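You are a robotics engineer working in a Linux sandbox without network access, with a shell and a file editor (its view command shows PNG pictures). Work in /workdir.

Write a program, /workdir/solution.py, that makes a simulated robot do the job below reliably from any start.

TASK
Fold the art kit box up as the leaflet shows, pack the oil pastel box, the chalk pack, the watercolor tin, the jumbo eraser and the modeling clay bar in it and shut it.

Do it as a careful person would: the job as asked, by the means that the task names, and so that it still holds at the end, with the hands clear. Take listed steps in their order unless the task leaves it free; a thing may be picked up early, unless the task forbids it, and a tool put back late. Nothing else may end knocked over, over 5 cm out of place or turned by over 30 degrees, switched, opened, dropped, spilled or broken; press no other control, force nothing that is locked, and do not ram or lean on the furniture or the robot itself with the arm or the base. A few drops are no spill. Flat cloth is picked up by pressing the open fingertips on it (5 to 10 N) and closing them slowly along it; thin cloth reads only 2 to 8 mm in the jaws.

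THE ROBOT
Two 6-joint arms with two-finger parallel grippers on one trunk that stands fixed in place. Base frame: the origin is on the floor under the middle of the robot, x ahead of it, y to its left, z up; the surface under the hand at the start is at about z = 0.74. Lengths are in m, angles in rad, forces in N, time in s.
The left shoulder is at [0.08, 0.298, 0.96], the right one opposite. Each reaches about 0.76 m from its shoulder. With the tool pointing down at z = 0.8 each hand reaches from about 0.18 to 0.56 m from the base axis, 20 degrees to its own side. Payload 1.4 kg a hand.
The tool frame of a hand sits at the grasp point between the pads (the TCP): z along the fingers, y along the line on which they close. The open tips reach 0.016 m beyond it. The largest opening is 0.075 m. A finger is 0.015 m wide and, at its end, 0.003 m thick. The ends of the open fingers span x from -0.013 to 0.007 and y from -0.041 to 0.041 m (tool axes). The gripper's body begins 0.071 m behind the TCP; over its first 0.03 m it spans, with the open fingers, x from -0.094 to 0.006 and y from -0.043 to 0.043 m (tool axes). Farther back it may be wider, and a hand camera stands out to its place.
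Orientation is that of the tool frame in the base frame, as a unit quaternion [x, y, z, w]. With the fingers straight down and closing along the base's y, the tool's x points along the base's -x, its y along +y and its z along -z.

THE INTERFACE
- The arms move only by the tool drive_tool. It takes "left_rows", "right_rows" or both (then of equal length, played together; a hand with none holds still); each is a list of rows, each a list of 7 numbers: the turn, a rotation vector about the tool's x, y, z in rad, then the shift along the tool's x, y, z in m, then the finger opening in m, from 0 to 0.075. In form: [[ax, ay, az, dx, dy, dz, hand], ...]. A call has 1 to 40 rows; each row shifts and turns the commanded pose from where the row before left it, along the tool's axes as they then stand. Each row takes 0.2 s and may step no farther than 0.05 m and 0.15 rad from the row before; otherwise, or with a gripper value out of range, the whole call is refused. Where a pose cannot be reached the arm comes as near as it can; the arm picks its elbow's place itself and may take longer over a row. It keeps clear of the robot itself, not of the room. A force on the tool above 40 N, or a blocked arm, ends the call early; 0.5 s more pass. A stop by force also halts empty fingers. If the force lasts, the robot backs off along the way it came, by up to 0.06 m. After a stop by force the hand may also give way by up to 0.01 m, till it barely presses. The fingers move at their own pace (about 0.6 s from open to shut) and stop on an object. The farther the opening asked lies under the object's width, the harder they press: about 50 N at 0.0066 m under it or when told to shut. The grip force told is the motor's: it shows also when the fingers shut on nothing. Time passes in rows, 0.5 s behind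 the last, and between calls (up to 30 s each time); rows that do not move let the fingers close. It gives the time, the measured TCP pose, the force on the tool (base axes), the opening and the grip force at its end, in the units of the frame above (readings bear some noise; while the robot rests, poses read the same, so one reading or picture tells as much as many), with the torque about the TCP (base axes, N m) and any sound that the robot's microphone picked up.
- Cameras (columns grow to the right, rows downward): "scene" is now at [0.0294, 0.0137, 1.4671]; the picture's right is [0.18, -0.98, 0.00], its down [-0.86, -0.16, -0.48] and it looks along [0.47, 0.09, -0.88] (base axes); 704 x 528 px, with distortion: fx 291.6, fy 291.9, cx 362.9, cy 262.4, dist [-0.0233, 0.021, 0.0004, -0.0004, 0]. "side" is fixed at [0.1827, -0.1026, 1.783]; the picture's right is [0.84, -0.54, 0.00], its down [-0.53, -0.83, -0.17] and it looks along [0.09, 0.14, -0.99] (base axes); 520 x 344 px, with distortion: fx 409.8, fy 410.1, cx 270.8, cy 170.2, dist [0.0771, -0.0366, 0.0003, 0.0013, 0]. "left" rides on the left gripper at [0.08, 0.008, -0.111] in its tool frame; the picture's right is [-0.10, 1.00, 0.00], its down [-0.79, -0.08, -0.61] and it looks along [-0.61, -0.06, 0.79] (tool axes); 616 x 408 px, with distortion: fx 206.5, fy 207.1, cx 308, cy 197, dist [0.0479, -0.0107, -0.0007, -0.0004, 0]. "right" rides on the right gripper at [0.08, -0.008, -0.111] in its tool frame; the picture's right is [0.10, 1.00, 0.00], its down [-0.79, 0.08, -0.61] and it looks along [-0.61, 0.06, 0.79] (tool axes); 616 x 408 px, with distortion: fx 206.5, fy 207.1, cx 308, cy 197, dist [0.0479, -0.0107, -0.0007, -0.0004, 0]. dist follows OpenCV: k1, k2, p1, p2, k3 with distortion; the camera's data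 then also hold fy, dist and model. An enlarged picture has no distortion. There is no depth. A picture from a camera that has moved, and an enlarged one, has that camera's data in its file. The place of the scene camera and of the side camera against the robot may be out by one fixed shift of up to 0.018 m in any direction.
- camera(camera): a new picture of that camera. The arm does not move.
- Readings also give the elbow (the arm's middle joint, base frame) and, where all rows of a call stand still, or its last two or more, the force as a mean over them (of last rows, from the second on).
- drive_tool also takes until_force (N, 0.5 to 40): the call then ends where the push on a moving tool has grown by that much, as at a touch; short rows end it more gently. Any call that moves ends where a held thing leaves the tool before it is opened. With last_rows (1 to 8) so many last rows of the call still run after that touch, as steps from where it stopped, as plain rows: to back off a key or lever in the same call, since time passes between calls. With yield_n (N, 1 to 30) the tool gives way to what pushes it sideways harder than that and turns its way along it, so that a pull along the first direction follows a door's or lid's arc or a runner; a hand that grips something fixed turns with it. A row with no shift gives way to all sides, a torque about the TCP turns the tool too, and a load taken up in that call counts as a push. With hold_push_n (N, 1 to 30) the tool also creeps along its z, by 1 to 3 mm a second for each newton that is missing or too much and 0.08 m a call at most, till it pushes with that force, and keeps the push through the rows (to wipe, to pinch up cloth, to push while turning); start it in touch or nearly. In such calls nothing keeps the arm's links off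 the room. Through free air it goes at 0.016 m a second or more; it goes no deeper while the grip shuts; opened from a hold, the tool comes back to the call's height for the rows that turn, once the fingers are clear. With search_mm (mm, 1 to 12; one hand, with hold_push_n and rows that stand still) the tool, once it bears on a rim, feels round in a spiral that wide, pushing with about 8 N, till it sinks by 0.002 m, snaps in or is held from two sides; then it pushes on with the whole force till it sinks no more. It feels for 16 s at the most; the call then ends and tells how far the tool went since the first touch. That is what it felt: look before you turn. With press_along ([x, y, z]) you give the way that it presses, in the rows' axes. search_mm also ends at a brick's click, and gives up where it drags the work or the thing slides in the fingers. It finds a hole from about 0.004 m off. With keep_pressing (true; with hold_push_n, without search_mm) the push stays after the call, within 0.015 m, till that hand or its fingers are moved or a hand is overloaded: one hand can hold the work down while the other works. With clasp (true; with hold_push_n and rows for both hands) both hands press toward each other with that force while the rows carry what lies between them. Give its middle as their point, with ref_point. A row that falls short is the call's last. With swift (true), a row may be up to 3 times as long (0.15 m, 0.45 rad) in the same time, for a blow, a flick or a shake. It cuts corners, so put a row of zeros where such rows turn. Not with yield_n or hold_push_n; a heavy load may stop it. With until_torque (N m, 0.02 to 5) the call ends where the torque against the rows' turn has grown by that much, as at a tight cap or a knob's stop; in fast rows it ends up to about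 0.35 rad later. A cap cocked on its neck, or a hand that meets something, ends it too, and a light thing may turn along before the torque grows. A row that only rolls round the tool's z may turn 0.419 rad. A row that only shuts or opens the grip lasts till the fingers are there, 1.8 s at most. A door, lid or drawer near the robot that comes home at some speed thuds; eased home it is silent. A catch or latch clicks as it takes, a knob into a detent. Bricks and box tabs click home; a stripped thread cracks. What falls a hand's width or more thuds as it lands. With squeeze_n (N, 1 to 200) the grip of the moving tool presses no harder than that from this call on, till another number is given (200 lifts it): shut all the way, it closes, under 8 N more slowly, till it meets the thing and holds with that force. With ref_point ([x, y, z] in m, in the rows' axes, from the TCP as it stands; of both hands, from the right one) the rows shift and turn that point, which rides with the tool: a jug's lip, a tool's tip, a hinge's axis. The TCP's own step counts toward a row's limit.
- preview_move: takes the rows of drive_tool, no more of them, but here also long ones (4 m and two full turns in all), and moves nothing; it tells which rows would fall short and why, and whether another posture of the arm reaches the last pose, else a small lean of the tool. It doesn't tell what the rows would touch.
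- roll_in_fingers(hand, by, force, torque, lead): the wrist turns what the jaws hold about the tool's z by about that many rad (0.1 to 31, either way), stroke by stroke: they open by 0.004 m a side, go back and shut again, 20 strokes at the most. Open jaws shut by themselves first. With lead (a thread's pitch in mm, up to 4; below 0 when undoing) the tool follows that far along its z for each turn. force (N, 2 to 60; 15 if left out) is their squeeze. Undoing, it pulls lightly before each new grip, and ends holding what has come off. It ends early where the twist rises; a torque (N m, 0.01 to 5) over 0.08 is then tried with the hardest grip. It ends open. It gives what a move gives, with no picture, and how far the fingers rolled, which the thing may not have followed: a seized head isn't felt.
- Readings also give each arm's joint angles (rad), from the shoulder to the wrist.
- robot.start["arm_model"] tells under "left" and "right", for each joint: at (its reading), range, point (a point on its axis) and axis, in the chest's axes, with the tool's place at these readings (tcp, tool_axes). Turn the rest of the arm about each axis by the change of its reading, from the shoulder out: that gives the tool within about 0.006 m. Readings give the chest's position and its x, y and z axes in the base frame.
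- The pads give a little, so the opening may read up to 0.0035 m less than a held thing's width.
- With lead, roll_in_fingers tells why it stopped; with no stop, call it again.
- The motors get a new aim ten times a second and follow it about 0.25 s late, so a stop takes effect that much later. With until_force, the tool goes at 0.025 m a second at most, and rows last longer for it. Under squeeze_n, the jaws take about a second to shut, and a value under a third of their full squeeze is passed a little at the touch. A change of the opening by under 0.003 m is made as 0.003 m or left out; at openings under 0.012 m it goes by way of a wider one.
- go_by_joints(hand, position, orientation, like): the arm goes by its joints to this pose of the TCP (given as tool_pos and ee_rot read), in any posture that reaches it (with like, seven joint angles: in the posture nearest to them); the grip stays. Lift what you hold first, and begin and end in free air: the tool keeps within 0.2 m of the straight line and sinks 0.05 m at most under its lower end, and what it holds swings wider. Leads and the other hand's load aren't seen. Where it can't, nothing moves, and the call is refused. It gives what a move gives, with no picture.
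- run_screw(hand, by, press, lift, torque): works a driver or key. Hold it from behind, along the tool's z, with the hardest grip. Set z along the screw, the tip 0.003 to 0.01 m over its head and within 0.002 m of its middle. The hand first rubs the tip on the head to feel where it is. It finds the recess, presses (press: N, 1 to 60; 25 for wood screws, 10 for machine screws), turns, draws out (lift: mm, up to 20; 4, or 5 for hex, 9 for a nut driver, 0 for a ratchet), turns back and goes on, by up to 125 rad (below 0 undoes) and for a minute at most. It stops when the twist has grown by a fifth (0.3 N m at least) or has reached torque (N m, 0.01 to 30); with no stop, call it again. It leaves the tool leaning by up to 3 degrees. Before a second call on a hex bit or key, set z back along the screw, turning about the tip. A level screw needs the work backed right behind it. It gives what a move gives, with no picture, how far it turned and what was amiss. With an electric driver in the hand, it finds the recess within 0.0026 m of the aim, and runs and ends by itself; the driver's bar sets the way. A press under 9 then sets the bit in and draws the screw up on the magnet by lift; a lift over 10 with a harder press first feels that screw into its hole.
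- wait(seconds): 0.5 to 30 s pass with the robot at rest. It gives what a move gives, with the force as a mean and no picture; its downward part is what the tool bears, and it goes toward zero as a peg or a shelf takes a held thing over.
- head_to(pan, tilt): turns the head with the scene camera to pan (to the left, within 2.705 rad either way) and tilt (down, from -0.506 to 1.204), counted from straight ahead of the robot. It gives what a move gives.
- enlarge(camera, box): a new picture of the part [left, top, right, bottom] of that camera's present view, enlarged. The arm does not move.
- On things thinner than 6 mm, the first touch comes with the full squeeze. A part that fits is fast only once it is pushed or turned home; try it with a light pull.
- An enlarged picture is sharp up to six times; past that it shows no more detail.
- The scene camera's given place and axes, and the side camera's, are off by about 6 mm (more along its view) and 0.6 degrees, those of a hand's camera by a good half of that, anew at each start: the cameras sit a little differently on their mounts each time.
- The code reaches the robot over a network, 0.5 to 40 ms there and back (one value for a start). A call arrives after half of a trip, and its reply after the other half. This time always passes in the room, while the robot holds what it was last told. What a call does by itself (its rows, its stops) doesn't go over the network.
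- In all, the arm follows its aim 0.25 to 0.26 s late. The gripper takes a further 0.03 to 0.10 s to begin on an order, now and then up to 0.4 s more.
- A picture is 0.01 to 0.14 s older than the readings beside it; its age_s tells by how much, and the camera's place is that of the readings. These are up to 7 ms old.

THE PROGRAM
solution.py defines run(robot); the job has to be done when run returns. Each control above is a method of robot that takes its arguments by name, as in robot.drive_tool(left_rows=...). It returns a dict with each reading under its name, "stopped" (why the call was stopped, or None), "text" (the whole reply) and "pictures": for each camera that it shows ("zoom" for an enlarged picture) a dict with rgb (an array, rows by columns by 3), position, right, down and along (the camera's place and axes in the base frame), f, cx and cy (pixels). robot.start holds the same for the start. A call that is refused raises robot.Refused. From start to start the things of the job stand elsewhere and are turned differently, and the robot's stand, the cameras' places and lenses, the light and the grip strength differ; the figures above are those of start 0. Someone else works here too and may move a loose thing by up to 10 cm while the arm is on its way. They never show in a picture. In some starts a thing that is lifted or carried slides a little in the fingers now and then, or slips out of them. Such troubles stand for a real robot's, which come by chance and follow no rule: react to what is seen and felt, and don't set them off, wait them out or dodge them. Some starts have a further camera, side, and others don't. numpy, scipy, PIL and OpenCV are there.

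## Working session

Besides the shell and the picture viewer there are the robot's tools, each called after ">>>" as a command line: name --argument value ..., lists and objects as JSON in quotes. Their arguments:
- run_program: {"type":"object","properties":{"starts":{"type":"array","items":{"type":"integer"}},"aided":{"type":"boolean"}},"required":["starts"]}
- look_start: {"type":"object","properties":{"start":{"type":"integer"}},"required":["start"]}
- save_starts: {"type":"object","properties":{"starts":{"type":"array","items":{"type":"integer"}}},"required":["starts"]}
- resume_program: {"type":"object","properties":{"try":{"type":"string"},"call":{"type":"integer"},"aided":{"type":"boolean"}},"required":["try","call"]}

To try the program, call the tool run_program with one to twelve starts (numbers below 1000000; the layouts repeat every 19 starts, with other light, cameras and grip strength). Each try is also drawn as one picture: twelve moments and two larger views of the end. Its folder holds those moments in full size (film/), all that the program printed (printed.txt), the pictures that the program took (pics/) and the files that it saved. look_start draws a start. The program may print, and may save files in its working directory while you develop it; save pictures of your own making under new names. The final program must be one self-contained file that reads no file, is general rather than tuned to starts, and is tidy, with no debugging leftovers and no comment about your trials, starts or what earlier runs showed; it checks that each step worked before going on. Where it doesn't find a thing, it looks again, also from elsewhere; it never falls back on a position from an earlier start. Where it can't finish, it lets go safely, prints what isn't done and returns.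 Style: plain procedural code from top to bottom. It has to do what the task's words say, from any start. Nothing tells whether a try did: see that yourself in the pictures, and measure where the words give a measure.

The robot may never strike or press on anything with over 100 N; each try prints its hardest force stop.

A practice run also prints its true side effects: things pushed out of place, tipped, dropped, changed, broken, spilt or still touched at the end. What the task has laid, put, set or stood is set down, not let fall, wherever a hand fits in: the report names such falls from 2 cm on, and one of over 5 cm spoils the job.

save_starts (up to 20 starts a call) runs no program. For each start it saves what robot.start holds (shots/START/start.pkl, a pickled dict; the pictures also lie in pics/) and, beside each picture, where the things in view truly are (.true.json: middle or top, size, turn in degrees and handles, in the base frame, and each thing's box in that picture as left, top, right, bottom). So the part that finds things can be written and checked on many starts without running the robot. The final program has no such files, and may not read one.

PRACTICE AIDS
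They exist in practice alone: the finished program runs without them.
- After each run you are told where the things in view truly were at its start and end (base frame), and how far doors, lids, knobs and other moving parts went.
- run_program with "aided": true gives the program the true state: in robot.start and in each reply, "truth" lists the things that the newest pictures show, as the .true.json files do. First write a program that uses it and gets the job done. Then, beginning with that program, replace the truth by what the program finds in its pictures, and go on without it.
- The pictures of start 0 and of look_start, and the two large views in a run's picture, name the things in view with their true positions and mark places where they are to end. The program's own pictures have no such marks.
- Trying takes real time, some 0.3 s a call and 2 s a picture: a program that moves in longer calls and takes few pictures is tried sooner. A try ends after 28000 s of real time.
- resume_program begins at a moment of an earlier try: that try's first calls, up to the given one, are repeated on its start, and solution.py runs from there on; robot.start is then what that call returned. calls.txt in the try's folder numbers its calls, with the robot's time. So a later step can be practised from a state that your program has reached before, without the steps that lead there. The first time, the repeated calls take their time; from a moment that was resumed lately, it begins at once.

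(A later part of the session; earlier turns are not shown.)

```bash
cd /workdir/src; sed -n 100,300p f_pack.py; cd /workdir; ls runs | grep '^108'; head -c 7000 runs/108_start60/printed.txt | tail -c 3500
```

```text
# ---------------------------------------------------------------- packing

MAT = 5.0
# Length, width and height; hue and its leeway; range of saturation; the squeeze that it takes; its place and way in the box.
SUPPLIES = {
    'chalk pack': dict(size=(85, 44, 21), hue=(130, 45), saturation=(0.12, 1), squeeze=12, slot=(38, -15), way=U),
    'watercolor tin': dict(size=(100, 40, 17), hue=(222, 22), saturation=(0.24, 1), squeeze=12, slot=(36, 38), way=U),
    'modeling clay bar': dict(size=(75, 28, 20), hue=(32, 24), saturation=(0.42, 1), squeeze=6, slot=(22, -62), way=U),
    'oil pastel box': dict(size=(90, 50, 18), hue=(288, 48), saturation=(0.15, 1), squeeze=12, slot=(-58, -28), way=V),
    'jumbo eraser': dict(size=(62, 26, 18), hue=(352, 30), saturation=(0.1, 0.66), squeeze=6, slot=(-56, 45), way=U)}


def likeness(view, name, richer):
    """How much each pixel looks like a thing's colour, so much richer than the least, or like white print or glare on it."""
    def disc(mm):
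        return cv2.getStructuringElement(cv2.MORPH_ELLIPSE, (int(mm * view['scale']) | 1,) * 2)

    hue, saturation, value = cv2.split(cv2.cvtColor(view['rgb'].astype(np.float32), cv2.COLOR_RGB2HSV))
    (middle, leeway), (least, most) = SUPPLIES[name]['hue'], SUPPLIES[name]['saturation']
    like = np.prod(np.clip([3 - 3 * np.abs((hue - middle + 180) % 360 - 180) / leeway, (saturation - least - richer) / 0.1,
                            (most - saturation) / 0.1 + 1, (saturation * value - 12) / 12], 0, 1), 0)
    like = cv2.morphologyEx(like, cv2.MORPH_OPEN, disc(1.5))
    pale = np.clip((value * (1 - saturation) - 150) / 60, 0, 0.7)
    like = cv2.morphologyEx(np.maximum(like, np.minimum(pale, cv2.dilate(like, disc(12)))), cv2.MORPH_CLOSE, disc(15))
    return cv2.GaussianBlur(like, (0, 0), 1.2 * view['scale'])


def best_patch(view, like, size, around, reach):
    """The merit and pose (x along its length) of the patch near a point of the room that is most like a block of
    this size: of its shape in the likeness, with white print on it, nothing gaudy around it, and not on the leaflet."""
    half = np.array(size) / 2000
    origin = pose(np.eye(3), [*around[:2], TABLE + MAT / 1000 + half[2]])
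    white, gaudy = view['rgb'].min(2).astype(float), np.ptp(view['rgb'], axis=2).astype(float)
    ends, sides = (grid([-1, 1], [-0.7, -0.25, 0.25, 0.7])[:, k] for k in ([0, 1], [1, 0]))

    def ring(mm, level):
        return np.c_[np.r_[ends, sides] * half[:2] + mm / 1000 * np.trunc(np.r_[ends, sides]), np.full(16, level * half[2])]

    def seen(image, rows, *points):
        spots = pixels(view, carry(slid(origin, rows)[:, None], np.concatenate(points)), view['eye'])
        return np.where(((spots > 0) & (spots < image.shape[::-1])).all(-1), sample(image, spots), 0.4)

    def fit(rows):
        shades = seen(like, rows, ring(-9, 1), ring(-2.5, 1), ring(2.5, 1), ring(2.5, -1)).reshape(-1, 4, 4, 4)
        steps = shades[:, :2].mean((1, 3)) - shades[:, 2:].min(1).mean(2)
        return (steps.mean(1) + np.minimum(steps.min(1), 0.5)) / 1.5

    places = span(1000 * reach + 60, 5)
    rows = grid(places, places, [0])
    plan = seen(like, rows, [half * Z]).reshape(len(places), -1)
    blobs = gaussian_filter(plan, 95 * half[0]) - 0.7 * gaussian_filter(plan, 190 * half[0])
    peaks = (blobs * (blobs == maximum_filter(blobs, 7))).ravel() * (np.abs(rows).max(1) <= 1000 * reach)
    rows = np.r_[[[0, 0, 0]], rows[np.argsort(-peaks / (300 + np.hypot(*rows.T[:2])))[:min(8, np.sum(peaks > 0.03))]]]
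    for steps in (grid(span(12, 6), span(12, 6), span(84, 12)), *[k * grid(*[span(2, 1)] * 3) for k in (3, 2, 1)]):
        rows = np.array([best_of(row + steps, fit) for row in rows])
    poses, away = slid(origin, rows), np.hypot(*rows.T[:2])
    lettering = np.diff(np.percentile(seen(white, rows, grid(span(0.8, 0.1), span(0.8, 0.2), [1]) * half), [30, 92], 1), axis=0)[0]
    beside = seen(gaudy, rows, ring(5, 1), ring(5, -1)).reshape(-1, 2, 4, 4).min(1).mean(2).max(1)
    hidden = leaflet_gap(np.linspace(poses[:, :3, 3], view['eye'][:3, 3], 20)).min(0) < 0
    merits = (fit(rows) - np.maximum(50 - lettering, 0) / 150 * np.clip(away / 100, 0.4, 1) - np.maximum(beside - 45, 0) / 100
              - away / 2500 - hidden)
    return merits.max(), poses[merits.argmax()]


def spot_supply(view, name, around, reach):
    """The pose of this thing near a point of the room, or None. A bar may lie on its side, too.
    It takes a clearer sight to move what was set in the box."""
    length, width, height = SUPPLIES[name]['size']
    patches = []
    for richer in (0, 0.15, 0.3):
        like = likeness(view, name, richer)
        for size, cost in [((length, width, height), 0)] + [((length, height, width), 0.1)] * (width < 1.5 * height):
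            if not patches or max(merit for merit, _ in patches) < 0.8:
                merit, T = best_patch(view, like, size, around, reach)
                patches.append((merit - cost, T))
    merit, T = max(patches, key=lambda patch: patch[0])
    return T if merit > 0.55 + 0.2 * (name in S['packed']) else None


def find_supplies(names, elsewhere):
    """Look for these things with the head's camera and, if need be, with the left hand's from several sides."""
    def search(view, around, reach):
        for name in set(names) - set(found):
            T = spot_supply(view, name, S['supplies'][name][:3, 3] if name in S['supplies'] else around, reach)
            found.update({} if T is None else {name: T})

    found, around = {}, np.array([0.42, 0.2, TABLE])
    search(take_view('scene', around + grid([-0.27, 0.3], [-0.45, 0.3], [0])), around, 0.32)
    if len(found) >= 2:
        around = np.median([T[:3, 3] for T in found.values()], 0)
    for x in (0.22, 0.4, 0.6) * elsewhere:
        if len(found) < len(names):
            area = grid([x - 0.06, x, x + 0.06], around[1] + span(0.1, 0.05), [TABLE])
            tips = grid([0.25, 0.33, 0.41, 0.49], [around[1], around[1] + 0.08], [TABLE + 0.15])
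            with suppress(Trouble):
                travel({'left': view_stops('left', tips, area, 1)[0]})
                search(take_view('left', np.r_[area - 0.06 * (U + V), area + 0.06 * (U + V)]), area.mean(0), 0.2)
    S['supplies'].update(found)
    S['mat'] = found | S['mat']
    return found


def lies_in_box(name):
    length, width, _ = SUPPLIES[name]['size']
    corners = in_box(carry(S['supplies'][name], grid([-length, length], [-width, width], [0]) / 2000))
    return np.all(np.abs(corners[:, :2]) < [SIDE_U + 2, FRONT_V + 2])


def packing_stops(hand, name, middle, length, slot, slant, lean):
    """Take a thing (its middle's place under it, the way of its length) across its width and set it on its slot."""
    width = SUPPLIES[name]['size'][1]

    def at(foot, along, w, up=0, leaning=0, press=0):
        down = swing(leaning, swing(slant, -Z, -along), np.cross(Z, along))
        low = 4 + abs(np.sin(np.radians(leaning))) * width / 2
        return stop(foot + (low + up + S['floor'][hand]) * Z, axes(down, swing(slant, along, -Z)), w, -press * Z)

    place, wide = np.array([*SUPPLIES[name]['slot'], CARD]), min(width + 22, 75)
    inward = np.clip(1000 * (0.4 - in_room(middle)[0]), -40, 40) * S['box'][0, :3]
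    over = [at(middle + inward, length, 0, 80), at(place, slot, 0, 80)]
    q = np.linspace(*[joints_for(hand, p['T']) for p in over], 12)[1:-1]
    across = [dict(over[0], T=pose(turn(2, np.arctan2(*T[1::-1, 1]) - np.arctan2(*over[0]['T'][1::-1, 1]))
                                   @ over[0]['T'][:3, :3], [*T[:2, 3], over[0]['T'][2, 3]])) for T in tool_at(hand, q)]
    return dict(near=[at(middle, length, 75, 45, lean)], down=[at(middle, length, wide, 30, lean), at(middle, length, wide, 0, lean)],
                grip=[at(middle, length, 0, 0, lean)], lift=[at(middle, length, 0, 32, lean), over[0]],
                across=across + over[1:], lower=[at(place, slot, 0, 8)], land=[at(place, slot, 0, -2), at(place, slot, 0, -2, press=2)],
                leave=[at(place, slot, width + 5, -1)] * 4 + [at(place, slot, width + 5, 25), at(place, slot, width + 5, 66)])


def packing_ways(name):
    T = np.linalg.inv(S['box']) @ S['supplies'][name]
    middle = T[:3, 3] * [1000, 1000, 0] + MAT * Z
    leans = np.degrees(np.arcsin(span(10, 5) / SUPPLIES[name]['size'][1]))
    return [(abs(slant) / 30 + abs(lean) / 5 + (hand == 'right'), hand,
             packing_stops(hand, name, middle, a * T[:3, 0], b * SUPPLIES[name]['way'], slant, lean))
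            for hand in HANDS for a in (1, -1) for b in (1, -1) for slant in (0, 10, 20, 28, -10, -20) for lean in leans]


def plan_packing(name):
    cost, hand, way, _ = reachable(packing_ways(name))[0]
    return dict(cost=cost, hand=hand, way=way)


def pack(name):
    """Go over a thing, look at it closely, take it and set it in the box."""
    _, hand, way = plan_packing(name).values()
    for _ in range(3):
        if distance(S['aim'][hand]['T'], way['near'][0]['T'])[0] > 0.01:
            travel({hand: way['near'][0], OTHER[hand]: parked(OTHER[hand])})
        before = S['supplies'][name]
        T = spot_supply(take_view(hand, carry(before, grid([-0.08, 0.07], [-0.1, 0.1], [0]))), name, before[:3, 3], 0.04)
        if T is None and name not in S['missed']:
            S['missed'].add(name)
            raise Trouble(f'the {name} is not where it was')
        if T is None:
            break
        S['supplies'][name] = T
        _, hand, way = plan_packing(name).values()
        if np.all(np.array(distance(S['aim'][hand]['T'], way['near'][0]['T'])) < [0.02, 0.25]):
            break
    rehearse({hand: [p for stage in ('near', 'down', 'lift', 'across', 'land') for p in way[stage]]})
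    move(hand, *way['near'], *way['down'], step=10)
    move(hand, *way['grip'], rest=7, squeeze_n=SUPPLIES[name]['squeeze'])
    if not 12 < 1000 * S['reading'][hand + '_gripper_width'] < SUPPLIES[name]['size'][1] + 10:
        raise Trouble(f'no hold on the {name}')
    move(hand, *way['lift'], *way['across'], *way['lower'], holding=True, step=20)
    move(hand, *way['land'], holding=True, step=3)
    if S['reading'][hand + '_gripper_width'] < 0.012:
        raise Trouble(f'the {name} has slipped out')
    if fingertip(hand)[2] > 35:
        move(hand, *way['across'][::-1], *way['lift'][::-1], *way['grip'], holding=True, step=12)
        raise Trouble(f'something is in the way of the {name}')
    move(hand, *way['leave'], step=12, squeeze_n=200)
    S['supplies'][name] = S['box'] @ pose(axes(Z, SUPPLIES[name]['way']), np.array([*SUPPLIES[name]['slot'], CARD]) / 1000)
    S['packed'].add(name)


def draw_in(name):
    """Slide a thing that lies too far off, or too near the stand, toward the middle of the left hand's reach:
    with the fingertips behind it or, if they cannot get there, on top of it."""
    T, (_, width, height) = S['supplies'][name], SUPPLIES[name]['size']
    way = T[:3, 1] * np.sign(T[0, 1] * (0.4 - T[0, 3])) @ S['box'][:3, :3]
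    foot, shift = in_box(T[:3, 3]) * [1, 1, 0], np.clip(1000 * abs(T[0, 3] - 0.4) - 90, 70, 160) * way
    try:
        drag([(*(foot - (width / 2 + gap) * way), (15 - gap) / 5) for gap in (15, 9)], shift, 0, MAT + 5)
    except NoPosture:
        drag([(*(foot + (MAT + height) * Z + d * width * way), 3 * abs(d + 0.1)) for d in (-0.2, 0, 0.2, 0.35)],
             shift, SUPPLIES[name]['squeeze'])


def bring_in_reach(name):
    """Move the box if that is enough for packing this thing; else move the thing."""
    goal = None
    with suppress(NoPosture):
        reachable([(cost, hand, dict(take=way['near'] + way['down'] + way['lift'])) for cost, hand, way in packing_ways(name)])
        goal = best_plan(plan_packing, [name], PACKING_PLACE, 0)[1]
    if goal is None:
        draw_in(name)
    else:
        move_box(goal)
108_start59
108_start60
108_start63
108_start64
108_start65
108_start66
108_start67
108_start69
108_start70
108_start71
108_start75
108_start80
```

```bash
cd /workdir; cat src/z_dev.py | head -120; grep -n "def look" -A60 src/d_see.py
```

```text
# ================================================================ DEV ONLY
import pickle, time, copy, base64, zlib
RESUME = None
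np.set_printoptions(precision=3, suppress=True, linewidth=200)
LOG = []; _out = []
def print(*a):
    _out.append(' '.join(str(x) for x in a)); open('out.txt', 'w').write('\n'.join(_out) + '\n')
NAMES = {'left side': 'far', 'right side': 'near', 'left front ear': 'far front', 'right front ear': 'near front', 'left back ear': 'far back',
         'right back ear': 'near back', 'front wall': 'front', 'wall top': 'top', 'inner wall': 'inner', 'back wall': 'back', 'lid': 'lid',
         'left lid wing': 'far wing', 'right lid wing': 'near wing', 'lid flap': 'flap'}
TRUTH = {}; TRUE = {n: 0 for n in NAMES.values()}
def note(name, r, kw):
    for t in r.get('truth') or []:
        n = t['name'].replace('art kit box ', ''); TRUTH[n] = t
        if n in NAMES and not S.get('mock'): TRUE[NAMES[n]] = t['now']
    LOG.append(dict(real=time.time(), name=name, kw=kw, told={h: T.copy() for h, T in S.get('told', {}).items()}, r={k: v for k, v in r.items() if k != 'pictures'}))
    odd = [l for l in r.get('text', '').split('\n') if any(w in l for w in ('sound', 'click', 'thud', 'heard', 'out of reach', 'left the tool'))]
    if odd and name != 'start': print('   !', len(LOG) - 1, [l[:150] for l in odd])
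_call = call
def snapshot(): return copy.deepcopy({k: v for k, v in S.items() if k not in ('robot', 'reading', 'scene', 'side', 'spy')})
def call(name, **kw):
    if name == 'preview_move': return _call(name, **kw)
    LOG[-1]['S'] = snapshot(); LOG[-1]['TRUE'] = dict(TRUE)
    if S['reading']['time'] > LIMIT: raise SystemError('time cap')
    r = _call(name, **kw); note(name, r, kw); return r
LIMIT = 1450
VIEWS = []
_take_view = take_view
def take_view(camera, points):
    v = _take_view(camera, points); r = LOG[-1]['r']
    VIEWS.append(dict({k: x for k, x in v.items() if k not in ('light', 'rgb')}, png=cv2.imencode('.png', v['rgb'])[1], log=len(LOG) - 1))
    return v
def true_box():
    if 'mockbox' in S: return S['mockbox']
    t = TRUTH['art kit box']; a = [np.radians(t['yaw'] - 180)]
    T = {t['name'].replace('art kit box ', ''): t for t in LOG[-1]['r'].get('truth') or []}
    if 'right side' in T: a.append(np.arctan2(-T['right side']['axis'][0], T['right side']['axis'][1]))
    if 'front wall' in T: a.append(np.arctan2(T['front wall']['axis'][1], T['front wall']['axis'][0]))
    return pose(turn(2, np.angle(np.exp(1j * np.array(a)).sum())), [*t['centre'][:2], 0.74])
def true_look(cam='side'):
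    call('camera', camera=cam); S['box'] = true_box(); S['angles'] = dict(TRUE)
def felt(h):
    q = joints_for(h, read_pose(h)); tau = STIFFNESS * (joints_for(h, S['told'][h]) - q - LAG * S['slip'][h])
    pts, ax, T = chain(h, q); J = np.cross(ax, carry(T, S['aim'][h]['at']) - pts); W = 1 / (STIFFNESS * LAG)
    return S['box'][:3, :3].T @ np.linalg.lstsq(J * W[:, None], tau * W, rcond=None)[0]
def ints(a): return '[' + ' '.join(f'{x:.0f}' for x in a) + ']'
def st(tag, hands=HANDS):
    r = S['reading']; s = f"{len(LOG)-1} {tag}"
    for h in hands:
        d = S['aim'][h]; c = in_box(carry(d['T'], d['at']))
        if np.abs(c[:2]).max() < 380 and c[2] < 180 or len(hands) == 1:
            s += f" |{h[0]} {ints(fingertip(h))} e{ints(fingertip(h) - c)} F{ints(felt(h))} w{r[h + '_gripper_width'] * 1000:.0f}"
    T = {t['name'].replace('art kit box ', ''): t for t in LOG[-1]['r'].get('truth') or []}; b = T.get('art kit box')
    if b and hands: s += f" |box {ints(in_box(b['centre']))} {b['yaw'] - 180:.0f} {b['tilt']}"
    seen = S.setdefault('seen', {}); ch = {n: a for n, a in TRUE.items() if abs(a - seen.get(n, 0)) > 0.9}; seen.update(ch)
    print(s, ' '.join(f"{n.replace(' ', '_')}={a:.0f}" for n, a in ch.items()))
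def bp():
    P = true_box(); return f"box {P[0,3]:.3f} {P[1,3]:.3f} {np.degrees(np.arctan2(P[1,0], P[0,0])):.0f} " + ' '.join(f"{n.replace(' ', '_')}={a:.0f}" for n, a in TRUE.items() if abs(a) > 0.9)
def resync(h):
    start_from_reading(h); C = S['told'][h]
    call('go_by_joints', hand=h, position=C[:3, 3].tolist(), orientation=Rotation.from_matrix(C[:3, :3]).as_quat().tolist(), like=np.insert(joints_for(h, C), 2, 0).tolist())
def dev_begin(robot):
    note('start', robot.start, {})
    if RESUME:
        state, true = pickle.loads(zlib.decompress(base64.b64decode(RESUME))); S.update(dict(mat={}, match=0.8, failures=0, adrift=False, missed=set(), skew=dict.fromkeys(HANDS, np.eye(4)), dice=np.random.default_rng(0)) | state, robot=robot); TRUE.update(true); call('wait', seconds=0.5) if 0 else None
        S['reading'] = robot.start if 'left_tool_pos' in robot.start else robot.wait(seconds=0.5)
    else: begin(robot)
def project(p, P):
    d = np.asarray(P, float) - p['position']; z = d @ p['along']; x = d @ p['right'] / z; y = d @ p['down'] / z
    return np.stack([p['cx'] + p['f'] * x, p['cy'] + p.get('fy', p['f']) * y], -1)
def zoom(cam, P=(0, 0, 20), half=0.2):
    p = S.get(cam) if cam == 'side' or cam == 'scene' else None
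    p = S[cam] = p or call('camera', camera=cam)['pictures'][cam]; P = in_room(P); u, v = project(p, P)
    w = half * p['f'] / ((P - p['position']) @ p['along']); H, W = p['rgb'].shape[:2]; h = w * H / W
    u = np.clip(u, w, W - w); v = np.clip(v, h, H - h)
    return call('enlarge', camera=cam, box=[int(u - w), int(v - h), int(u + w), int(v + h)])
def run(robot):
    dev_begin(robot)
    try: main()
    except Trouble as e: print('TROUBLE', len(LOG) - 1, e)
    except Exception:
        import traceback; print('CRASH', traceback.format_exc()[-900:])
    save(); print('end t', S['reading']['time'])
    if TRUTH: print(bp(), where())
def where():
    return {n.split()[-2]: ints(np.array(t['centre'][:2]) * 1000) for n, t in TRUTH.items() if n in SUPPLIES or n in ('art kit box', 'supplies mat')}
def item_error(name):
    if name not in TRUTH: return ''
    t = TRUTH[name]; T = S['supplies'][name]; g = S['box'][:2, 3] - true_box()[:2, 3]
    return f"err {ints(1000 * (T[:2, 3] - t['centre'][:2] - g))} {(np.degrees(np.arctan2(T[1, 0], T[0, 0])) - t['yaw'] + 90) % 180 - 90:.0f}"
_look = look
def look(names=(), expected={}):
    t0 = time.time(); old = dict(S['angles']); oldbox = S['box']; n = len(VIEWS)
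    try: _look(names, expected)
    except Trouble:
        if not TRUTH: raise
        print('LOOK FAILED')
    LOOKS.append(dict(views=(n, len(VIEWS)), old=old, names=names, expected=expected, oldbox=oldbox, box=S['box'], angles=dict(S['angles']), true=dict(TRUE), truebox=true_box() if TRUTH else None, gauge=S.get('gauge')))
    B = S['box']; s = f"look {len(LOOKS) - 1} @{len(LOG) - 1} m{S.get('match', 0):.2f} {B[0,3]:.3f} {B[1,3]:.3f} {np.degrees(np.arctan2(B[1,0], B[0,0])):.0f} "
    s += ' '.join(f"{n.replace(' ', '_')}={a:.0f}" + (f"({TRUE[n]:.0f})" if TRUTH else '') for n, a in S['angles'].items() if n != 'floor' and (abs(a - old[n]) > 5 or n in expected or TRUTH and abs(a - TRUE[n]) > 5))
    if TRUTH:
        d = np.linalg.inv(S['gauge'] @ true_box()) @ B; s += f" | err {ints(d[:2, 3] * 1000)} {np.degrees(d[1, 0]):.1f}"
        if CRUTCH:
            bad = {n: a for n, a in TRUE.items() if abs(a - S['angles'][n]) > CRUTCH}; S['angles'].update(bad)
            if bad or np.abs(d[:2, 3]).max() > 0.008: s += ' CRUTCH'; S['box'] = S['gauge'] @ true_box()
    print(s)
LOOKS = []; CRUTCH = 0
_calibrate = calibrate
def calibrate():
    _calibrate(); print('calibrated t', S['reading']['time'], 'leaflet', S['leaflet'][:2, 3], round(np.degrees(S['leaflet'][1, 0])))
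    if TRUTH:
        S['gauge'] = S['box'] @ np.linalg.inv(true_box()); print(where(), 'gauge', ints(1000 * (S['box'] - true_box())[:2, 3]))
_find = find_supplies
def find_supplies(names, elsewhere):
    found = _find(names, elsewhere); print('found', len(LOG) - 1, {n.split()[-2]: ints(1000 * T[:2, 3]) + item_error(n) for n, T in found.items()}, 'missing', set(names) - set(found)); return found
def save():
    LOG[-1]['S'] = snapshot(); LOG[-1]['TRUE'] = dict(TRUE)
    for n, x in (('log', LOG), ('views', VIEWS), ('looks', LOOKS)): pickle.dump(x, open(n + '.pkl', 'wb'))

270:def look(names=(), expected={}):
271-    """From the parked hands and the head, see where the box is and how far these creases are folded.
272-    If it is not found, the hands look again from higher up."""
273-    park()
274-    for height in (0.35, 0.42, 0):
275-        if find_box(names, expected):
276-            return
277-        with suppress(Trouble):
278-            travel({h: aloft(h, parked(h), TABLE + height) for h in HANDS})
279-    raise Trouble('the box is not to be seen')
280-
281-
282-def find_leaflet(view):
283-    """The leaflet's foot is the straight line beyond the blank that is bright behind and dark in front."""
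284-    def steps(rows, ys):
285-        foot = carry(slid(S['box'], rows)[:, None], grid([0], ys, [0.005]))
286-        spots = pixels(view, foot, view['eye'])
287-        return contrast(view, spots, np.array([0, 1]), 6) * in_picture(view, spots) * (panel_at(in_box(foot + 0.008 * U)) < 0)
288-
289-    turned = np.degrees(np.arctan2(S['box'][1, 0], S['box'][0, 0]))
290-    rows = grid(np.arange(130, 400, 3.), [0], span(40, 2))
291-    rows = np.c_[heading(rows[:, 2:] - turned)[:, :2] * rows[:, :1], rows[:, 2] - turned]
292-    row = best_of(rows, lambda rows: steps(rows, span(0.25, 0.01)).sum(1))
293-    ys = span(0.5, 0.01)
294-    middle = ys[np.convolve(steps(row[None], ys)[0], np.ones(int(100 * LEAFLET_WIDTH)), 'same').argmax()]
295-    S['leaflet'] = slid(S['box'], row) @ pose(np.eye(3), middle * V)
296-
297-
298-# ---------------------------------------------------------------- calibrating
299-
300-def view_stops(hand, tips, points, count):
301-    """Unlike postures, with the fingertips at one of these places, from which a hand's camera sees the points."""
302-    tilts = [-Z] + [swing(t, -Z, heading(a)) for t in (18, 36) for a in range(0, 360, 45)]
303-    R = np.array([axes(z, heading(a)) for z in tilts for a in range(0, 360, 30)])
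304-    T = pose(R, tips[:, None] - R @ TIP).reshape(-1, 4, 4)
305-    q = joints_for(hand, T)
306-    c = balls(hand, q, 0)
307-    rays = carry(np.linalg.inv(T @ S['mount'][hand])[:, None], points)
308-    x, y = np.moveaxis(rays[..., :2] / np.maximum(rays[..., 2:], 0.01), -1, 0)
309-    sight = ((np.abs(x) < 1.4) & (y > -0.9) & (np.abs(x) > 0.2 + y) & (y < 0.4)).mean(1)
310-    sight *= (margin(q) > 0.12) & (room_around(c) > 0.045) & (c[..., 2] - RADII > TABLE + 0.07).all(1)
311-    good = sight >= min(0.45, sight.max())
312-    T, q = T[good], q[good] * [3, 3, 2, 2, 2, 1]
313-    apart, chosen = cdist(q, q), [sight[good].argmax()]
314-    while len(chosen) < count:
315-        chosen.append(apart[chosen].min(0).argmax())
316-    return [dict(parked(hand), T=T[k]) for k in sorted(chosen, key=lambda k: q[k, 5])]
317-
318-
319-def fit_calibration(views):
320-    """Find the joints' errors, the cameras' mounts and the blank's place from these views of the flat blank."""
321-    def model(x):
322-        arms = dict(zip(HANDS, np.moveaxis(x[:, 9:45].reshape(-1, 2, 3, 6), 0, 2)))
323-        mounts = {h: S['mount'][h] @ nudge(arms[h][2]) for h in HANDS} | {'scene': S['mount']['scene'] @ nudge(x[:, 3:9])}
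324-        eyes = []
325-        for k, view in enumerate(views):
326-            eye, h = mounts[view['camera']], view['camera']
327-            if h in HANDS:
328-                q = view['joints']
329-                eye = tool_at(h, q + np.radians(arms[h][0] + arms[h][1] * weight_torques(h, q))) @ eye
330-            eyes.append(eye @ nudge(x[:, 45 + 6 * k:51 + 6 * k]))
```

```bash
cd /workdir; for s in 60 69; do echo == $s; grep -n "front=\|top=\|inner=" runs/108_start$s/out.txt | cut -c1-260 | head -24; done; echo == 59;  grep -n "top=\|inner=" runs/108_start59/out.txt | cut -c1-260 | head -14; sed -n 120,162p src/z_dev.py | cut -c1-220; cat src/x8.py
```

```text
== 60
21:80 fold |l [-46 2 2] e[-1 2 -1] F[4 -1 -14] w0 |r [72 -60 17] e[-4 -0 -1] F[-3 -0 -17] w36 |box [16 -2 1] -16 0 far=159 far_front=-73 far_back=-73
22:82 off |l [-49 2 9] e[-4 2 -4] F[-0 -0 0] w0 |r [135 -61 45] e[2 -1 -0] F[0 0 -1] w40 |box [16 -2 1] -16 0 far=92 far_front=-38 far_back=-38
23:look 3 @86 m0.99 0.425 -0.102 -15 far=92(92) far_front=-38(-38) far_back=-37(-38) | err [0 0] 0.2
48:132 fold |l [-85 64 16] e[-9 4 -1] F[6 -2 -19] w34 |r [20 -27 6] e[-0 3 2] F[-2 -1 -14] w0 |box [25 -6 1] -3 0 near=142 near_front=-17 near_back=-17
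49:134 off |l [-133 62 44] e[-0 2 -0] F[0 -0 0] w40 |r [14 -28 12] e[-6 2 -2] F[0 -1 1] w0 |box [25 -6 1] -3 0 near=84 near_front=-4 near_back=-4
50:look 8 @138 m0.99 0.411 -0.137 -2 near=84(84) near_front=-4(-4) near_back=-4(-4) | err [-1 1] -0.0
53:141 push |l [100 134 18] e[-0 -2 -0] F[-0 0 0] w60 |r [-1 -9 6] e[-1 1 1] F[1 -0 -12] w0 |box [19 -5 1] -3 0 far_front=-25
54:142 fold |l [108 55 33] e[5 -1 3] F[1 -1 -2] w17 |r [-3 -11 5] e[-3 -1 1] F[1 0 -12] w0 |box [17 -6 1] -2 0 far=97 far_front=4 top=1
56:look 9 @148 m0.98 0.409 -0.139 -2 far_front=4(4) | err [-0 0] -0.7
60:152 fold |l [108 61 32] e[5 4 2] F[0 -1 -2] w17 |r [-4 -9 6] e[-4 1 1] F[1 -0 -12] w0 |box [18 -5 1] -2 0 far=94 far_front=156
61:154 off |l [116 115 78] e[4 1 -0] F[2 -2 -3] w72 |r [-3 -9 11] e[-3 1 -3] F[0 -0 1] w0 |box [18 -5 2] -2 0 far=92 far_front=86
62:look 10 @158 m0.99 0.409 -0.139 -2 far_front=90(86) | err [0 0] -0.4
72:173 fold |l [-107 60 31] e[-3 3 1] F[1 -2 -3] w17 |r [-4 -7 5] e[-4 3 1] F[1 -0 -12] w0 |box [18 -5 1] -2 0 near=88 near_front=159
73:175 off |l [-108 117 80] e[4 2 2] F[1 -3 -4] w72 |r [-6 -11 10] e[-6 -1 -4] F[0 -0 2] w0 |box [18 -5 1] -2 0 near=82 near_front=82
74:look 12 @179 m0.99 0.409 -0.139 -2 near_front=84(82) | err [0 0] -0.4
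85:195 fold |l [4 151 77] e[4 -19 1] F[-0 -7 -3] w75 |r [-3 -14 5] e[-3 6 1] F[1 4 -16] w0 |box [19 -5 1] -2 0 front=28 top=38 inner=14
86:197 off |l [0 204 37] e[0 1 -3] F[-0 0 1] w75 |r [-6 -20 12] e[-6 0 -2] F[0 -1 2] w0 |box [19 -6 1] -2 0 front=10 top=16 inner=1
87:look 14 @201 m0.98 0.408 -0.139 -2 front=11(10) top=12(16) inner=3(1) | err [-0 2] -0.4
91:207 fold |l [7 138 25] e[7 -7 23] F[2 -0 -15] w3 |r [-2 -25 5] e[-2 0 1] F[1 2 -15] w0 |box [20 -8 1] -3 0 front=-0 top=23 inner=87
92:209 off |l [4 135 88] e[4 1 1] F[0 -1 -2] w55 |r [-4 -26 11] e[-4 -1 -3] F[-0 -1 2] w0 |box [20 -8 1] -3 0 front=10 top=15 inner=45
93:look 15 @213 m0.98 0.409 -0.140 -2 front=8(10) top=55(15) inner=4(45) | err [-1 2] 0.1
97:217 fold |l [-14 87 41] e[11 -13 5] F[-1 -5 -0] w75 |r [-7 -59 4] e[-7 1 -0] F[1 2 -16] w0 |box [19 -6 1] -3 0 near=80 far_front=90 near_front=92 front=90
98:219 off |l [-24 152 97] e[1 2 -2] F[-0 0 -0] w75 |r [-6 -60 12] e[-6 0 -2] F[0 -0 2] w0 |box [19 -6 1] -3 0 near_front=82 front=43
99:look 16 @223 m0.97 0.409 -0.141 -2 front=40(43) top=56(16) inner=4(45) | err [-0 1] 0.1
== 69
17:76 fold |l [-70 -2 4] e[-0 -2 1] F[3 -1 -14] w0 |r [81 3 21] e[5 3 4] F[-4 -0 -16] w35 |box [7 -11 1] -1 0 far=148 far_front=-34 far_back=-34
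18:78 off |l [-72 0 9] e[-2 0 -4] F[0 -1 -1] w0 |r [133 -1 45] e[0 -1 1] F[-0 0 0] w40 |box [7 -11 1] -1 0 far=87 far_front=-15 far_back=-15
19:look 2 @83 m0.99 0.417 -0.179 0 far=87(87) far_front=-15(-15) far_back=-15(-15) | err [1 -0] -0.1
40:119 fold |l [-71 28 16] e[5 -2 -3] F[5 -1 -18] w34 |r [70 -28 2] e[-0 2 -0] F[-3 -0 -13] w0 |box [10 -8 1] -20 0 near=160 near_front=-75 near_back=-75
41:121 off |l [-135 30 42] e[-2 -0 -4] F[0 -0 -0] w40 |r [67 -29 10] e[-3 1 -3] F[1 -0 1] w0 |box [10 -8 1] -20 0 near=93 near_front=-40 near_back=-40
42:look 6 @125 m0.98 0.417 -0.183 -19 near=94(93) near_front=-40(-40) near_back=-40(-40) | err [1 0] -0.0
66:164 push |l [101 135 19] e[1 -2 1] F[-0 0 0] w60 |r [-1 -10 4] e[-1 -0 1] F[0 -0 -12] w0 |box [9 -9 1] -10 0 far_front=-10
67:165 fold |l [103 67 25] e[2 11 -5] F[-0 -1 0] w18 |r [-3 -11 4] e[-3 -1 1] F[0 -0 -12] w0 |box [8 -9 1] -9 0 far=94 far_front=152
68:167 off |l [112 116 76] e[-0 2 -2] F[1 -1 -0] w70 |r [-3 -10 13] e[-3 0 0] F[0 0 0] w0 |box [8 -9 1] -9 0 far=86 far_front=78
69:look 11 @171 m0.98 0.395 -0.163 -8 far_front=79(78) | err [1 -0] -0.0
72:174 push |l [-105 139 15] e[-5 2 -3] F[0 0 1] w60 |r [-2 -9 3] e[-2 1 1] F[0 -0 -13] w0 |box [9 -9 1] -9 0 near_front=-23
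73:175 fold |l [-106 60 30] e[-2 3 -0] F[-1 0 1] w17 |r [-2 -9 3] e[-2 1 1] F[0 -0 -12] w0 |box [9 -9 1] -9 0 near=86 near_front=157
74:177 off |l [-116 116 76] e[-4 1 -2] F[-1 1 2] w72 |r [-2 -10 9] e[-2 -0 -4] F[0 0 0] w0 |box [9 -9 1] -9 0 near=84 near_front=82
75:look 12 @181 m0.99 0.394 -0.163 -8 near_front=88(82) | err [1 -0] -0.0
81:look 13 @191 m0.98 0.394 -0.163 -8 far_back=82(83) near_front=88(82) | err [1 -0] -0.0
86:197 fold |l [-3 114 72] e[-3 -57 -4] F[0 -1 1] w74 |r [-1 6 4] e[-1 1 2] F[0 4 -18] w0 |box [9 -9 1] -9 0 front=3 top=3
87:199 off |l [-4 204 36] e[-4 0 -4] F[0 0 2] w74 |r [-2 5 10] e[-2 -0 -3] F[0 0 -0] w0 |box [9 -9 1] -9 0 inner=-2
88:look 14 @203 m0.98 0.395 -0.163 -8 front=3(3) top=-0(3) inner=2(-2) near_front=88(82) | err [1 -0] -0.0
93:209 fold |l [-1 150 76] e[-1 -21 0] F[-0 -6 -3] w75 |r [-1 6 4] e[-1 1 1] F[0 4 -18] w0 |box [9 -9 1] -9 0 front=33 top=29 inner=14
94:211 off |l [0 206 36] e[0 2 -4] F[0 -0 0] w75 |r [-4 4 8] e[-4 -1 -4] F[0 -0 2] w0 |box [9 -9 1] -9 0 front=13 top=11 inner=1
95:look 15 @215 m0.99 0.394 -0.163 -8 front=14(13) top=10(11) inner=1(1) near_front=88(82) | err [1 0] -0.0
99:221 fold |l [2 140 21] e[2 -4 18] F[1 -0 -15] w2 |r [-1 -24 6] e[-1 1 3] F[1 2 -17] w0 |box [9 -10 1] -9 0 far=81 front=-0 top=16 inner=94
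100:223 off |l [-1 134 87] e[-1 1 -1] F[-0 0 0] w55 |r [-4 -24 10] e[-4 1 -3] F[0 -0 1] w0 |box [9 -10 1] -9 0 front=10 top=11 inner=50
101:look 16 @227 m0.99 0.394 -0.164 -8 front=9(10) top=55(11) inner=4(50) near_front=88(82) | err [1 0] -0.3
== 59
64:159 fold |l [3 114 73] e[3 -56 -4] F[-0 -1 -0] w75 |r [-1 7 4] e[-1 2 1] F[1 5 -16] w0 |box [8 6 1] -4 0 top=2
65:161 off |l [-2 202 38] e[-2 -1 -4] F[0 0 1] w75 |r [-4 5 8] e[-4 -0 -5] F[0 -0 2] w0 |box [8 6 1] -4 0 inner=-2
66:look 10 @165 m0.99 0.403 -0.158 -4 front=0(0) top=-1(2) inner=1(-2) near=93(87) | err [-0 1] 0.2
71:171 fold |l [-2 144 73] e[-2 -26 -4] F[-0 -5 -2] w75 |r [-1 -20 3] e[-1 0 0] F[0 5 -17] w0 |box [8 6 1] -4 0 front=18 top=58 inner=14
72:173 off |l [-3 203 38] e[-3 -1 -4] F[0 0 0] w75 |r [-2 -22 10] e[-2 -2 -3] F[-0 0 2] w0 |box [8 6 1] -4 0 front=5 top=27 inner=1
73:look 11 @177 m0.99 0.402 -0.158 -4 front=7(5) top=22(27) inner=4(1) near=93(87) | err [-0 1] 0.3
76:181 push |l [-3 190 26] e[-3 -1 -2] F[-0 -2 0] w60 |r [-2 -26 3] e[-2 -1 -0] F[0 2 -15] w0 |box [8 6 1] -4 0 front=3 top=30
77:183 fold |l [-2 143 8] e[-2 -2 4] F[1 0 -12] w2 |r [-2 -26 3] e[-2 -1 -0] F[0 2 -15] w0 |box [8 6 1] -4 0 front=4 top=98 inner=8
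78:185 off |l [-1 136 87] e[-1 3 -2] F[-0 0 1] w55 |r [-3 -25 9] e[-3 -0 -4] F[0 -0 2] w0 |box [8 6 1] -4 0 far=87 front=9 top=53 inner=1
79:look 12 @189 m0.99 0.402 -0.158 -4 front=11(9) top=52(53) inner=0(1) near=93(86) | err [-0 1] 0.3
85:look 13 @199 m0.99 0.403 -0.159 -4 front=44(44) top=53(53) inner=1(1) far_front=87(93) near=93(86) | err [0 0] 0.2
92:209 fold |l [-12 93 15] e[-12 -1 -11] F[1 0 -3] w14 |r [-1 -44 5] e[-1 1 2] F[0 2 -18] w0 |box [8 7 1] -7 0 near=90 far_front=90 near_front=90 front=90 top=69 inner=111
94:210 seat |l [-13 96 15] e[-13 -1 -11] F[1 -0 -3] w17 |r [-1 -44 5] e[-1 1 2] F[0 2 -18] w0 |box [8 7 2] -7 0 top=80 inner=101
98:214 seat |l [-15 106 17] e[-15 0 -11] F[1 -1 -5] w27 |r [-1 -44 5] e[-1 1 2] F[0 2 -18] w0 |box [8 6 1] -6 0 top=81 inner=99

import sys
_go = go
def go(paths, *a, **k):
    f = sys._getframe(1)
    if f.f_code.co_name == 'move': f = f.f_back
    try: _go(paths, *a, **k)
    finally:
        if f.f_code.co_name not in ('travel', 'press_on'):
            L = f.f_locals; stops = L.get('stops') if isinstance(L.get('stops'), dict) else L.get('way') or L.get('right') or {}
            tag = [n for n, path in stops.items() if any(p is q[-1] for p in path for q in paths.values())]
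            if tag != ['land'] or f.f_code.co_name == 'pack':
                if tag != ['leave'] or f.f_code.co_name != 'make_stroke': st(tag[-1] if tag else 'off' if f.f_code.co_name == 'make_stroke' else f.f_code.co_name)
_best_plan = best_plan
def best_plan(planner, names, best, moves):
    t = time.process_time(); p, goal = _best_plan(planner, names, best, moves)
    print('==', S['reading']['time'], names[0], p.get('after') if goal is None else f"move {goal[0,3]:.3f} {goal[1,3]:.3f} {np.degrees(np.arctan2(goal[1,0], goal[0,0])):.0f}", f'{time.process_time() - t:.0f}s')
    if goal is None and 'stops' in p:
        T = p['stops']['near'][0]['T']
        print('plan', round(p['cost'], 2), p['hand'], ints(in_box(carry(T, TIP))), (S['box'][:3, :3].T @ T[:3, [0, 2]]).T.round(2).tolist(), p['spot'], p['R'][:, [0, 2]].T.round(2).tolist())
    return p, goal
_let_go = let_go
def let_go(): print('trouble:', len(LOG) - 1, sys.exc_info()[1]); _let_go()
_pack = pack
def pack(name):
    print('==', S['reading']['time'], 'pack', name)
    try: _pack(name)
    except NoPosture as e: print('  no posture', e); raise
_draw_in = draw_in
def draw_in(name): print('==', S['reading']['time'], 'draw in', name); _draw_in(name)
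_plan_packing = plan_packing
def plan_packing(name):
    p = _plan_packing(name)
    if sys._getframe(1).f_code.co_name == 'pack': print('way', name, ints(1000 * S['supplies'][name][:2, 3]), item_error(name), p['hand'], round(p['cost'], 1))
    return p
_rehearse = rehearse
def rehearse(*parts):
    try: _rehearse(*parts)
    except Trouble as e: print('rehearsal', sys._getframe(1).f_code.co_name, str(e)[:150]); raise
def job(steps=None):
    for k, (_, action, *arguments) in enumerate(STEPS):
        if k >= S.get('stage', 0) and (steps is None or k in steps):
            S['stage'] = k; globals()[action.__name__](*arguments)
def main():
    job(); print('DONE')
```

```bash
cd /workdir; tail -45 runs/108_start80/out.txt | cut -c1-260; sed -n 1,60p src/b_box.py | cut -c1-200
```

```text
look 25 @335 m0.95 0.419 -0.078 -31  | err [1 -1] -0.1
found 336 {'jumbo': '[398 160]err [-0 -2] -1', 'pastel': '[193 148]err [10 0] 12'} missing set()
found 337 {'clay': '[406 -144]err [-3 0] 0', 'watercolor': '[467 -64]err [-4 0] -1', 'chalk': '[439 -108]err [-3 1] 0'} missing set()
== 934.6 pack oil pastel box
  no posture no posture found
== 934.6 pack jumbo eraser
way jumbo eraser [398 160] err [-0 -2] -1 left 0.0
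way jumbo eraser [399 164] err [1 2] -2 left 0.0
way jumbo eraser [399 164] err [1 2] -2 left 0.0
way jumbo eraser [399 164] err [1 2] -2 left 0.0
342 down |l [-144 198 1] e[-1 2 -7] F[-1 0 2] w48 |box [3 4 1] -31 0 
343 grip |l [-147 196 0] e[-4 0 -7] F[-0 0 2] w25 |box [3 4 1] -31 0 
344 lower |l [-56 45 9] e[-0 0 -4] F[-0 -0 2] w25 |box [3 4 1] -31 0 
345 land |l [-56 45 -2] e[0 0 -6] F[-0 -0 0] w25 |box [3 4 1] -31 0 
346 leave |l [-57 47 66] e[-1 2 -6] F[-0 -0 2] w31 |box [3 4 1] -31 0 
== 968.8 draw in oil pastel box
348 leave |l [-235 170 31] e[5 1 -6] F[-1 -0 -0] w0 |box [3 4 1] -31 0 
look 26 @352 m0.96 0.420 -0.078 -31  | err [1 -1] -0.0
found 353 {'pastel': '[245 176]err [1 1] -1'} missing set()
found 354 {'jumbo': '[390 -7]err [-1 -1] -1', 'clay': '[406 -144]err [-3 -0] 0', 'watercolor': '[467 -64]err [-4 -0] -1', 'chalk': '[439 -108]err [-3 1] 0'} missing set()
== 986.3 pack oil pastel box
way oil pastel box [245 176] err [1 1] -1 left 0.4
way oil pastel box [245 174] err [1 -1] -1 left 0.4
357 down |l [-280 126 5] e[-1 1 -3] F[-0 -1 3] w74 |box [3 4 1] -31 0 
358 grip |l [-283 125 5] e[-3 0 -3] F[0 -0 3] w50 |box [3 4 1] -31 0 
359 lower |l [-60 -28 8] e[-2 0 -6] F[-1 -0 3] w50 |box [3 4 1] -31 0 
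360 land |l [-60 -28 -0] e[-2 -0 -4] F[-0 -0 -1] w50 |box [3 4 1] -31 0 
361 leave |l [-59 -26 66] e[-1 2 -6] F[-1 -0 2] w55 |box [3 4 1] -31 0 
look 27 @365 m0.95 0.419 -0.078 -31  | err [0 -1] -0.1
found 366 {} missing set()
found 367 {'clay': '[406 -144]err [-3 -0] 0', 'pastel': '[353 -70]err [1 1] -1', 'chalk': '[439 -108]err [-1 1] 0', 'jumbo': '[390 -7]err [-0 -1] -1', 'watercolor': '[467 -64]err [-3 -0] -1'} missing set()
== 1017.8 lid {'back': 88, 'lid': 94, 'flap': 86} 1s
369 push |l [-7 95 34] e[-1 -3 -7] F[1 -0 0] w0 |r [-2 -298 60] e[-2 1 -1] F[1 -2 2] w52 |box [3 4 1] -31 0 
370 fold |l [-7 92 34] e[-0 -4 -7] F[0 -2 0] w0 |r [-2 -64 71] e[-2 -1 -7] F[0 2 -3] w52 |box [3 4 1] -31 0 far_back=90 near_back=90 back=90 lid=61
371 slide |l [-4 107 34] e[2 12 -7] F[0 -4 -0] w0 |r [0 0 95] e[0 1 -8] F[0 0 1] w0 |box [6 19 1] -31 0 
372 dip |l [-5 135 96] e[2 0 -5] F[1 -0 -1] w68 |r [1 2 92] e[1 4 -5] F[1 -0 -0] w0 |box [6 19 1] -31 0 top=82 inner=97 lid=64
373 sweep |l [-6 79 69] e[1 4 -10] F[-0 -3 1] w68 |r [0 1 93] e[0 4 -4] F[1 1 -1] w0 |box [6 19 1] -31 0 flap=118
374 down |l [-9 92 32] e[-3 15 -25] F[-0 -4 3] w68 |r [1 7 65] e[1 -0 5] F[-0 5 -12] w0 |box [5 18 1] -30 0 back=88 lid=86 flap=103
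375 home |l [-8 114 77] e[-2 2 -12] F[0 -0 -0] w68 |r [2 13 53] e[2 5 2] F[0 1 -8] w0 |box [4 22 1] -30 0 back=90 lid=92 flap=89
376 leave |l [-7 121 98] e[-1 1 -11] F[0 -0 -0] w68 |r [-4 7 102] e[-4 0 -4] F[1 -2 2] w0 |box [4 22 1] -30 0 back=88 lid=94 flap=85
look 28 @380 m0.99 0.429 -0.063 -30 back=87(88) lid=94(94) flap=68(85) far_back=82(90) near_back=84(90) | err [0 -2] 0.0
look 29 @385 m0.98 0.429 -0.063 -30 flap=68(85) far_back=83(90) near_back=84(90) | err [0 -2] -0.1
DONE
end t 1072.3
box 0.434 -0.061 -30 far=90 near=90 far_front=90 near_front=90 far_back=90 near_back=90 front=90 top=83 inner=97 back=88 lid=94 far_wing=97 near_wing=97 flap=85 {'kit': '[434 -61]', 'pastel': '[367 -54]', 'chalk': '[456 -91]', 'watercolor': '[484 -46]', 'jumbo

# ---------------------------------------------------------------- the box
# Box frame: origin under the middle of the floor, u along the front wall and away from the robot,
# v toward the front wall, z up. Lengths in this frame are in mm.

CARD = 3.0
SIDE_U, FRONT_V, EAR_V, WALL = 111.2, 91.6, 88.2, 53.1


def mirrored(half):
    return half + [(-u, v) for u, v in half[::-1]]


def blank():
    """Panels of the flat blank: name -> (parent, point on the crease, way out from it, outline)."""
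    panels = {
        'floor': (None, (0, 0), U, mirrored([(111.2, -91.6), (111.2, 91.6)])),
        'front': ('floor', (0, 91.6), V, mirrored([(112, 91.6), (112, 144.7)])),
        'top': ('front', (0, 144.7), V, mirrored([(108.5, 144.7), (108.5, 151.1)])),
        'inner': ('top', (0, 151.1), V, mirrored([(108.3, 151.1), (105.5, 201.3), (78, 201.3), (76.5, 204.3),
                                                  (45.5, 204.3), (44, 201.3)])),
        'back': ('floor', (0, -91.6), -V, mirrored([(111, -144.8), (111, -91.6)])),
        'lid': ('back', (0, -144.8), -V, mirrored([(107, -317.5), (107, -144.8)])),
        'flap': ('lid', (0, -317.5), -V, mirrored([(90.3, -361.7), (102, -317.5)]))}
    for side, s in (('far', 1), ('near', -1)):
        wall = [(111.2, -88.2), (163.8, -88.2), (163.8, 88.2), (111.2, 88.2)]
        wing = [(107, -310), (151.5, -293), (151.5, -200), (139, -177), (127, -161), (117, -154), (107, -151)]
        ear = [(114.5, 88.2), (162.3, 88.2), (162.3, 127), (152, 147.5), (114.5, 147.5)]
        panels[side] = ('floor', (s * 111.2, 0), s * U, [(s * u, v) for u, v in wall])
        panels[side + ' wing'] = ('lid', (s * 107, 0), s * U, [(s * u, v) for u, v in wing])
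        for end, e in (('front', 1), ('back', -1)):
            panels[f'{side} {end}'] = (side, (0, e * 88.2), e * V, [(s * u, e * v) for u, v in ear])
    return panels


PANELS = blank()


def panel_frames(angles):
    """For crease angles in degrees: where each panel has gone from the flat blank, in the box frame."""
    frames = {}
    for name, (parent, point, out, _) in PANELS.items():
        R = turn(int(out[0] != 0), np.radians(angles.get(name, 0)) * (out[1] - out[0]))
        hinge = np.array([*point, CARD / 2])
        frames[name] = frames[parent] @ pose(R, hinge - R @ hinge) if parent else np.eye(4)
    return frames


def inside(outline, points):
    a = np.array(outline, float)
    b = np.roll(a, -1, 0)
    u, v = points[..., :1], points[..., 1:2]
    spans = (a[:, 1] > v) != (b[:, 1] > v)
    cut = a[:, 0] + (v - a[:, 1]) * (b[:, 0] - a[:, 0]) / (b[:, 1] - a[:, 1] + 1e-9)
    return (spans & (u < cut)).sum(-1) % 2 == 1


def panel_points(name, step=8):
    a = np.array(PANELS[name][3], float)
    grid = np.mgrid[a[:, 0].min() + 1:a[:, 0].max():step, a[:, 1].min() + 1:a[:, 1].max():step].reshape(2, -1).T
```

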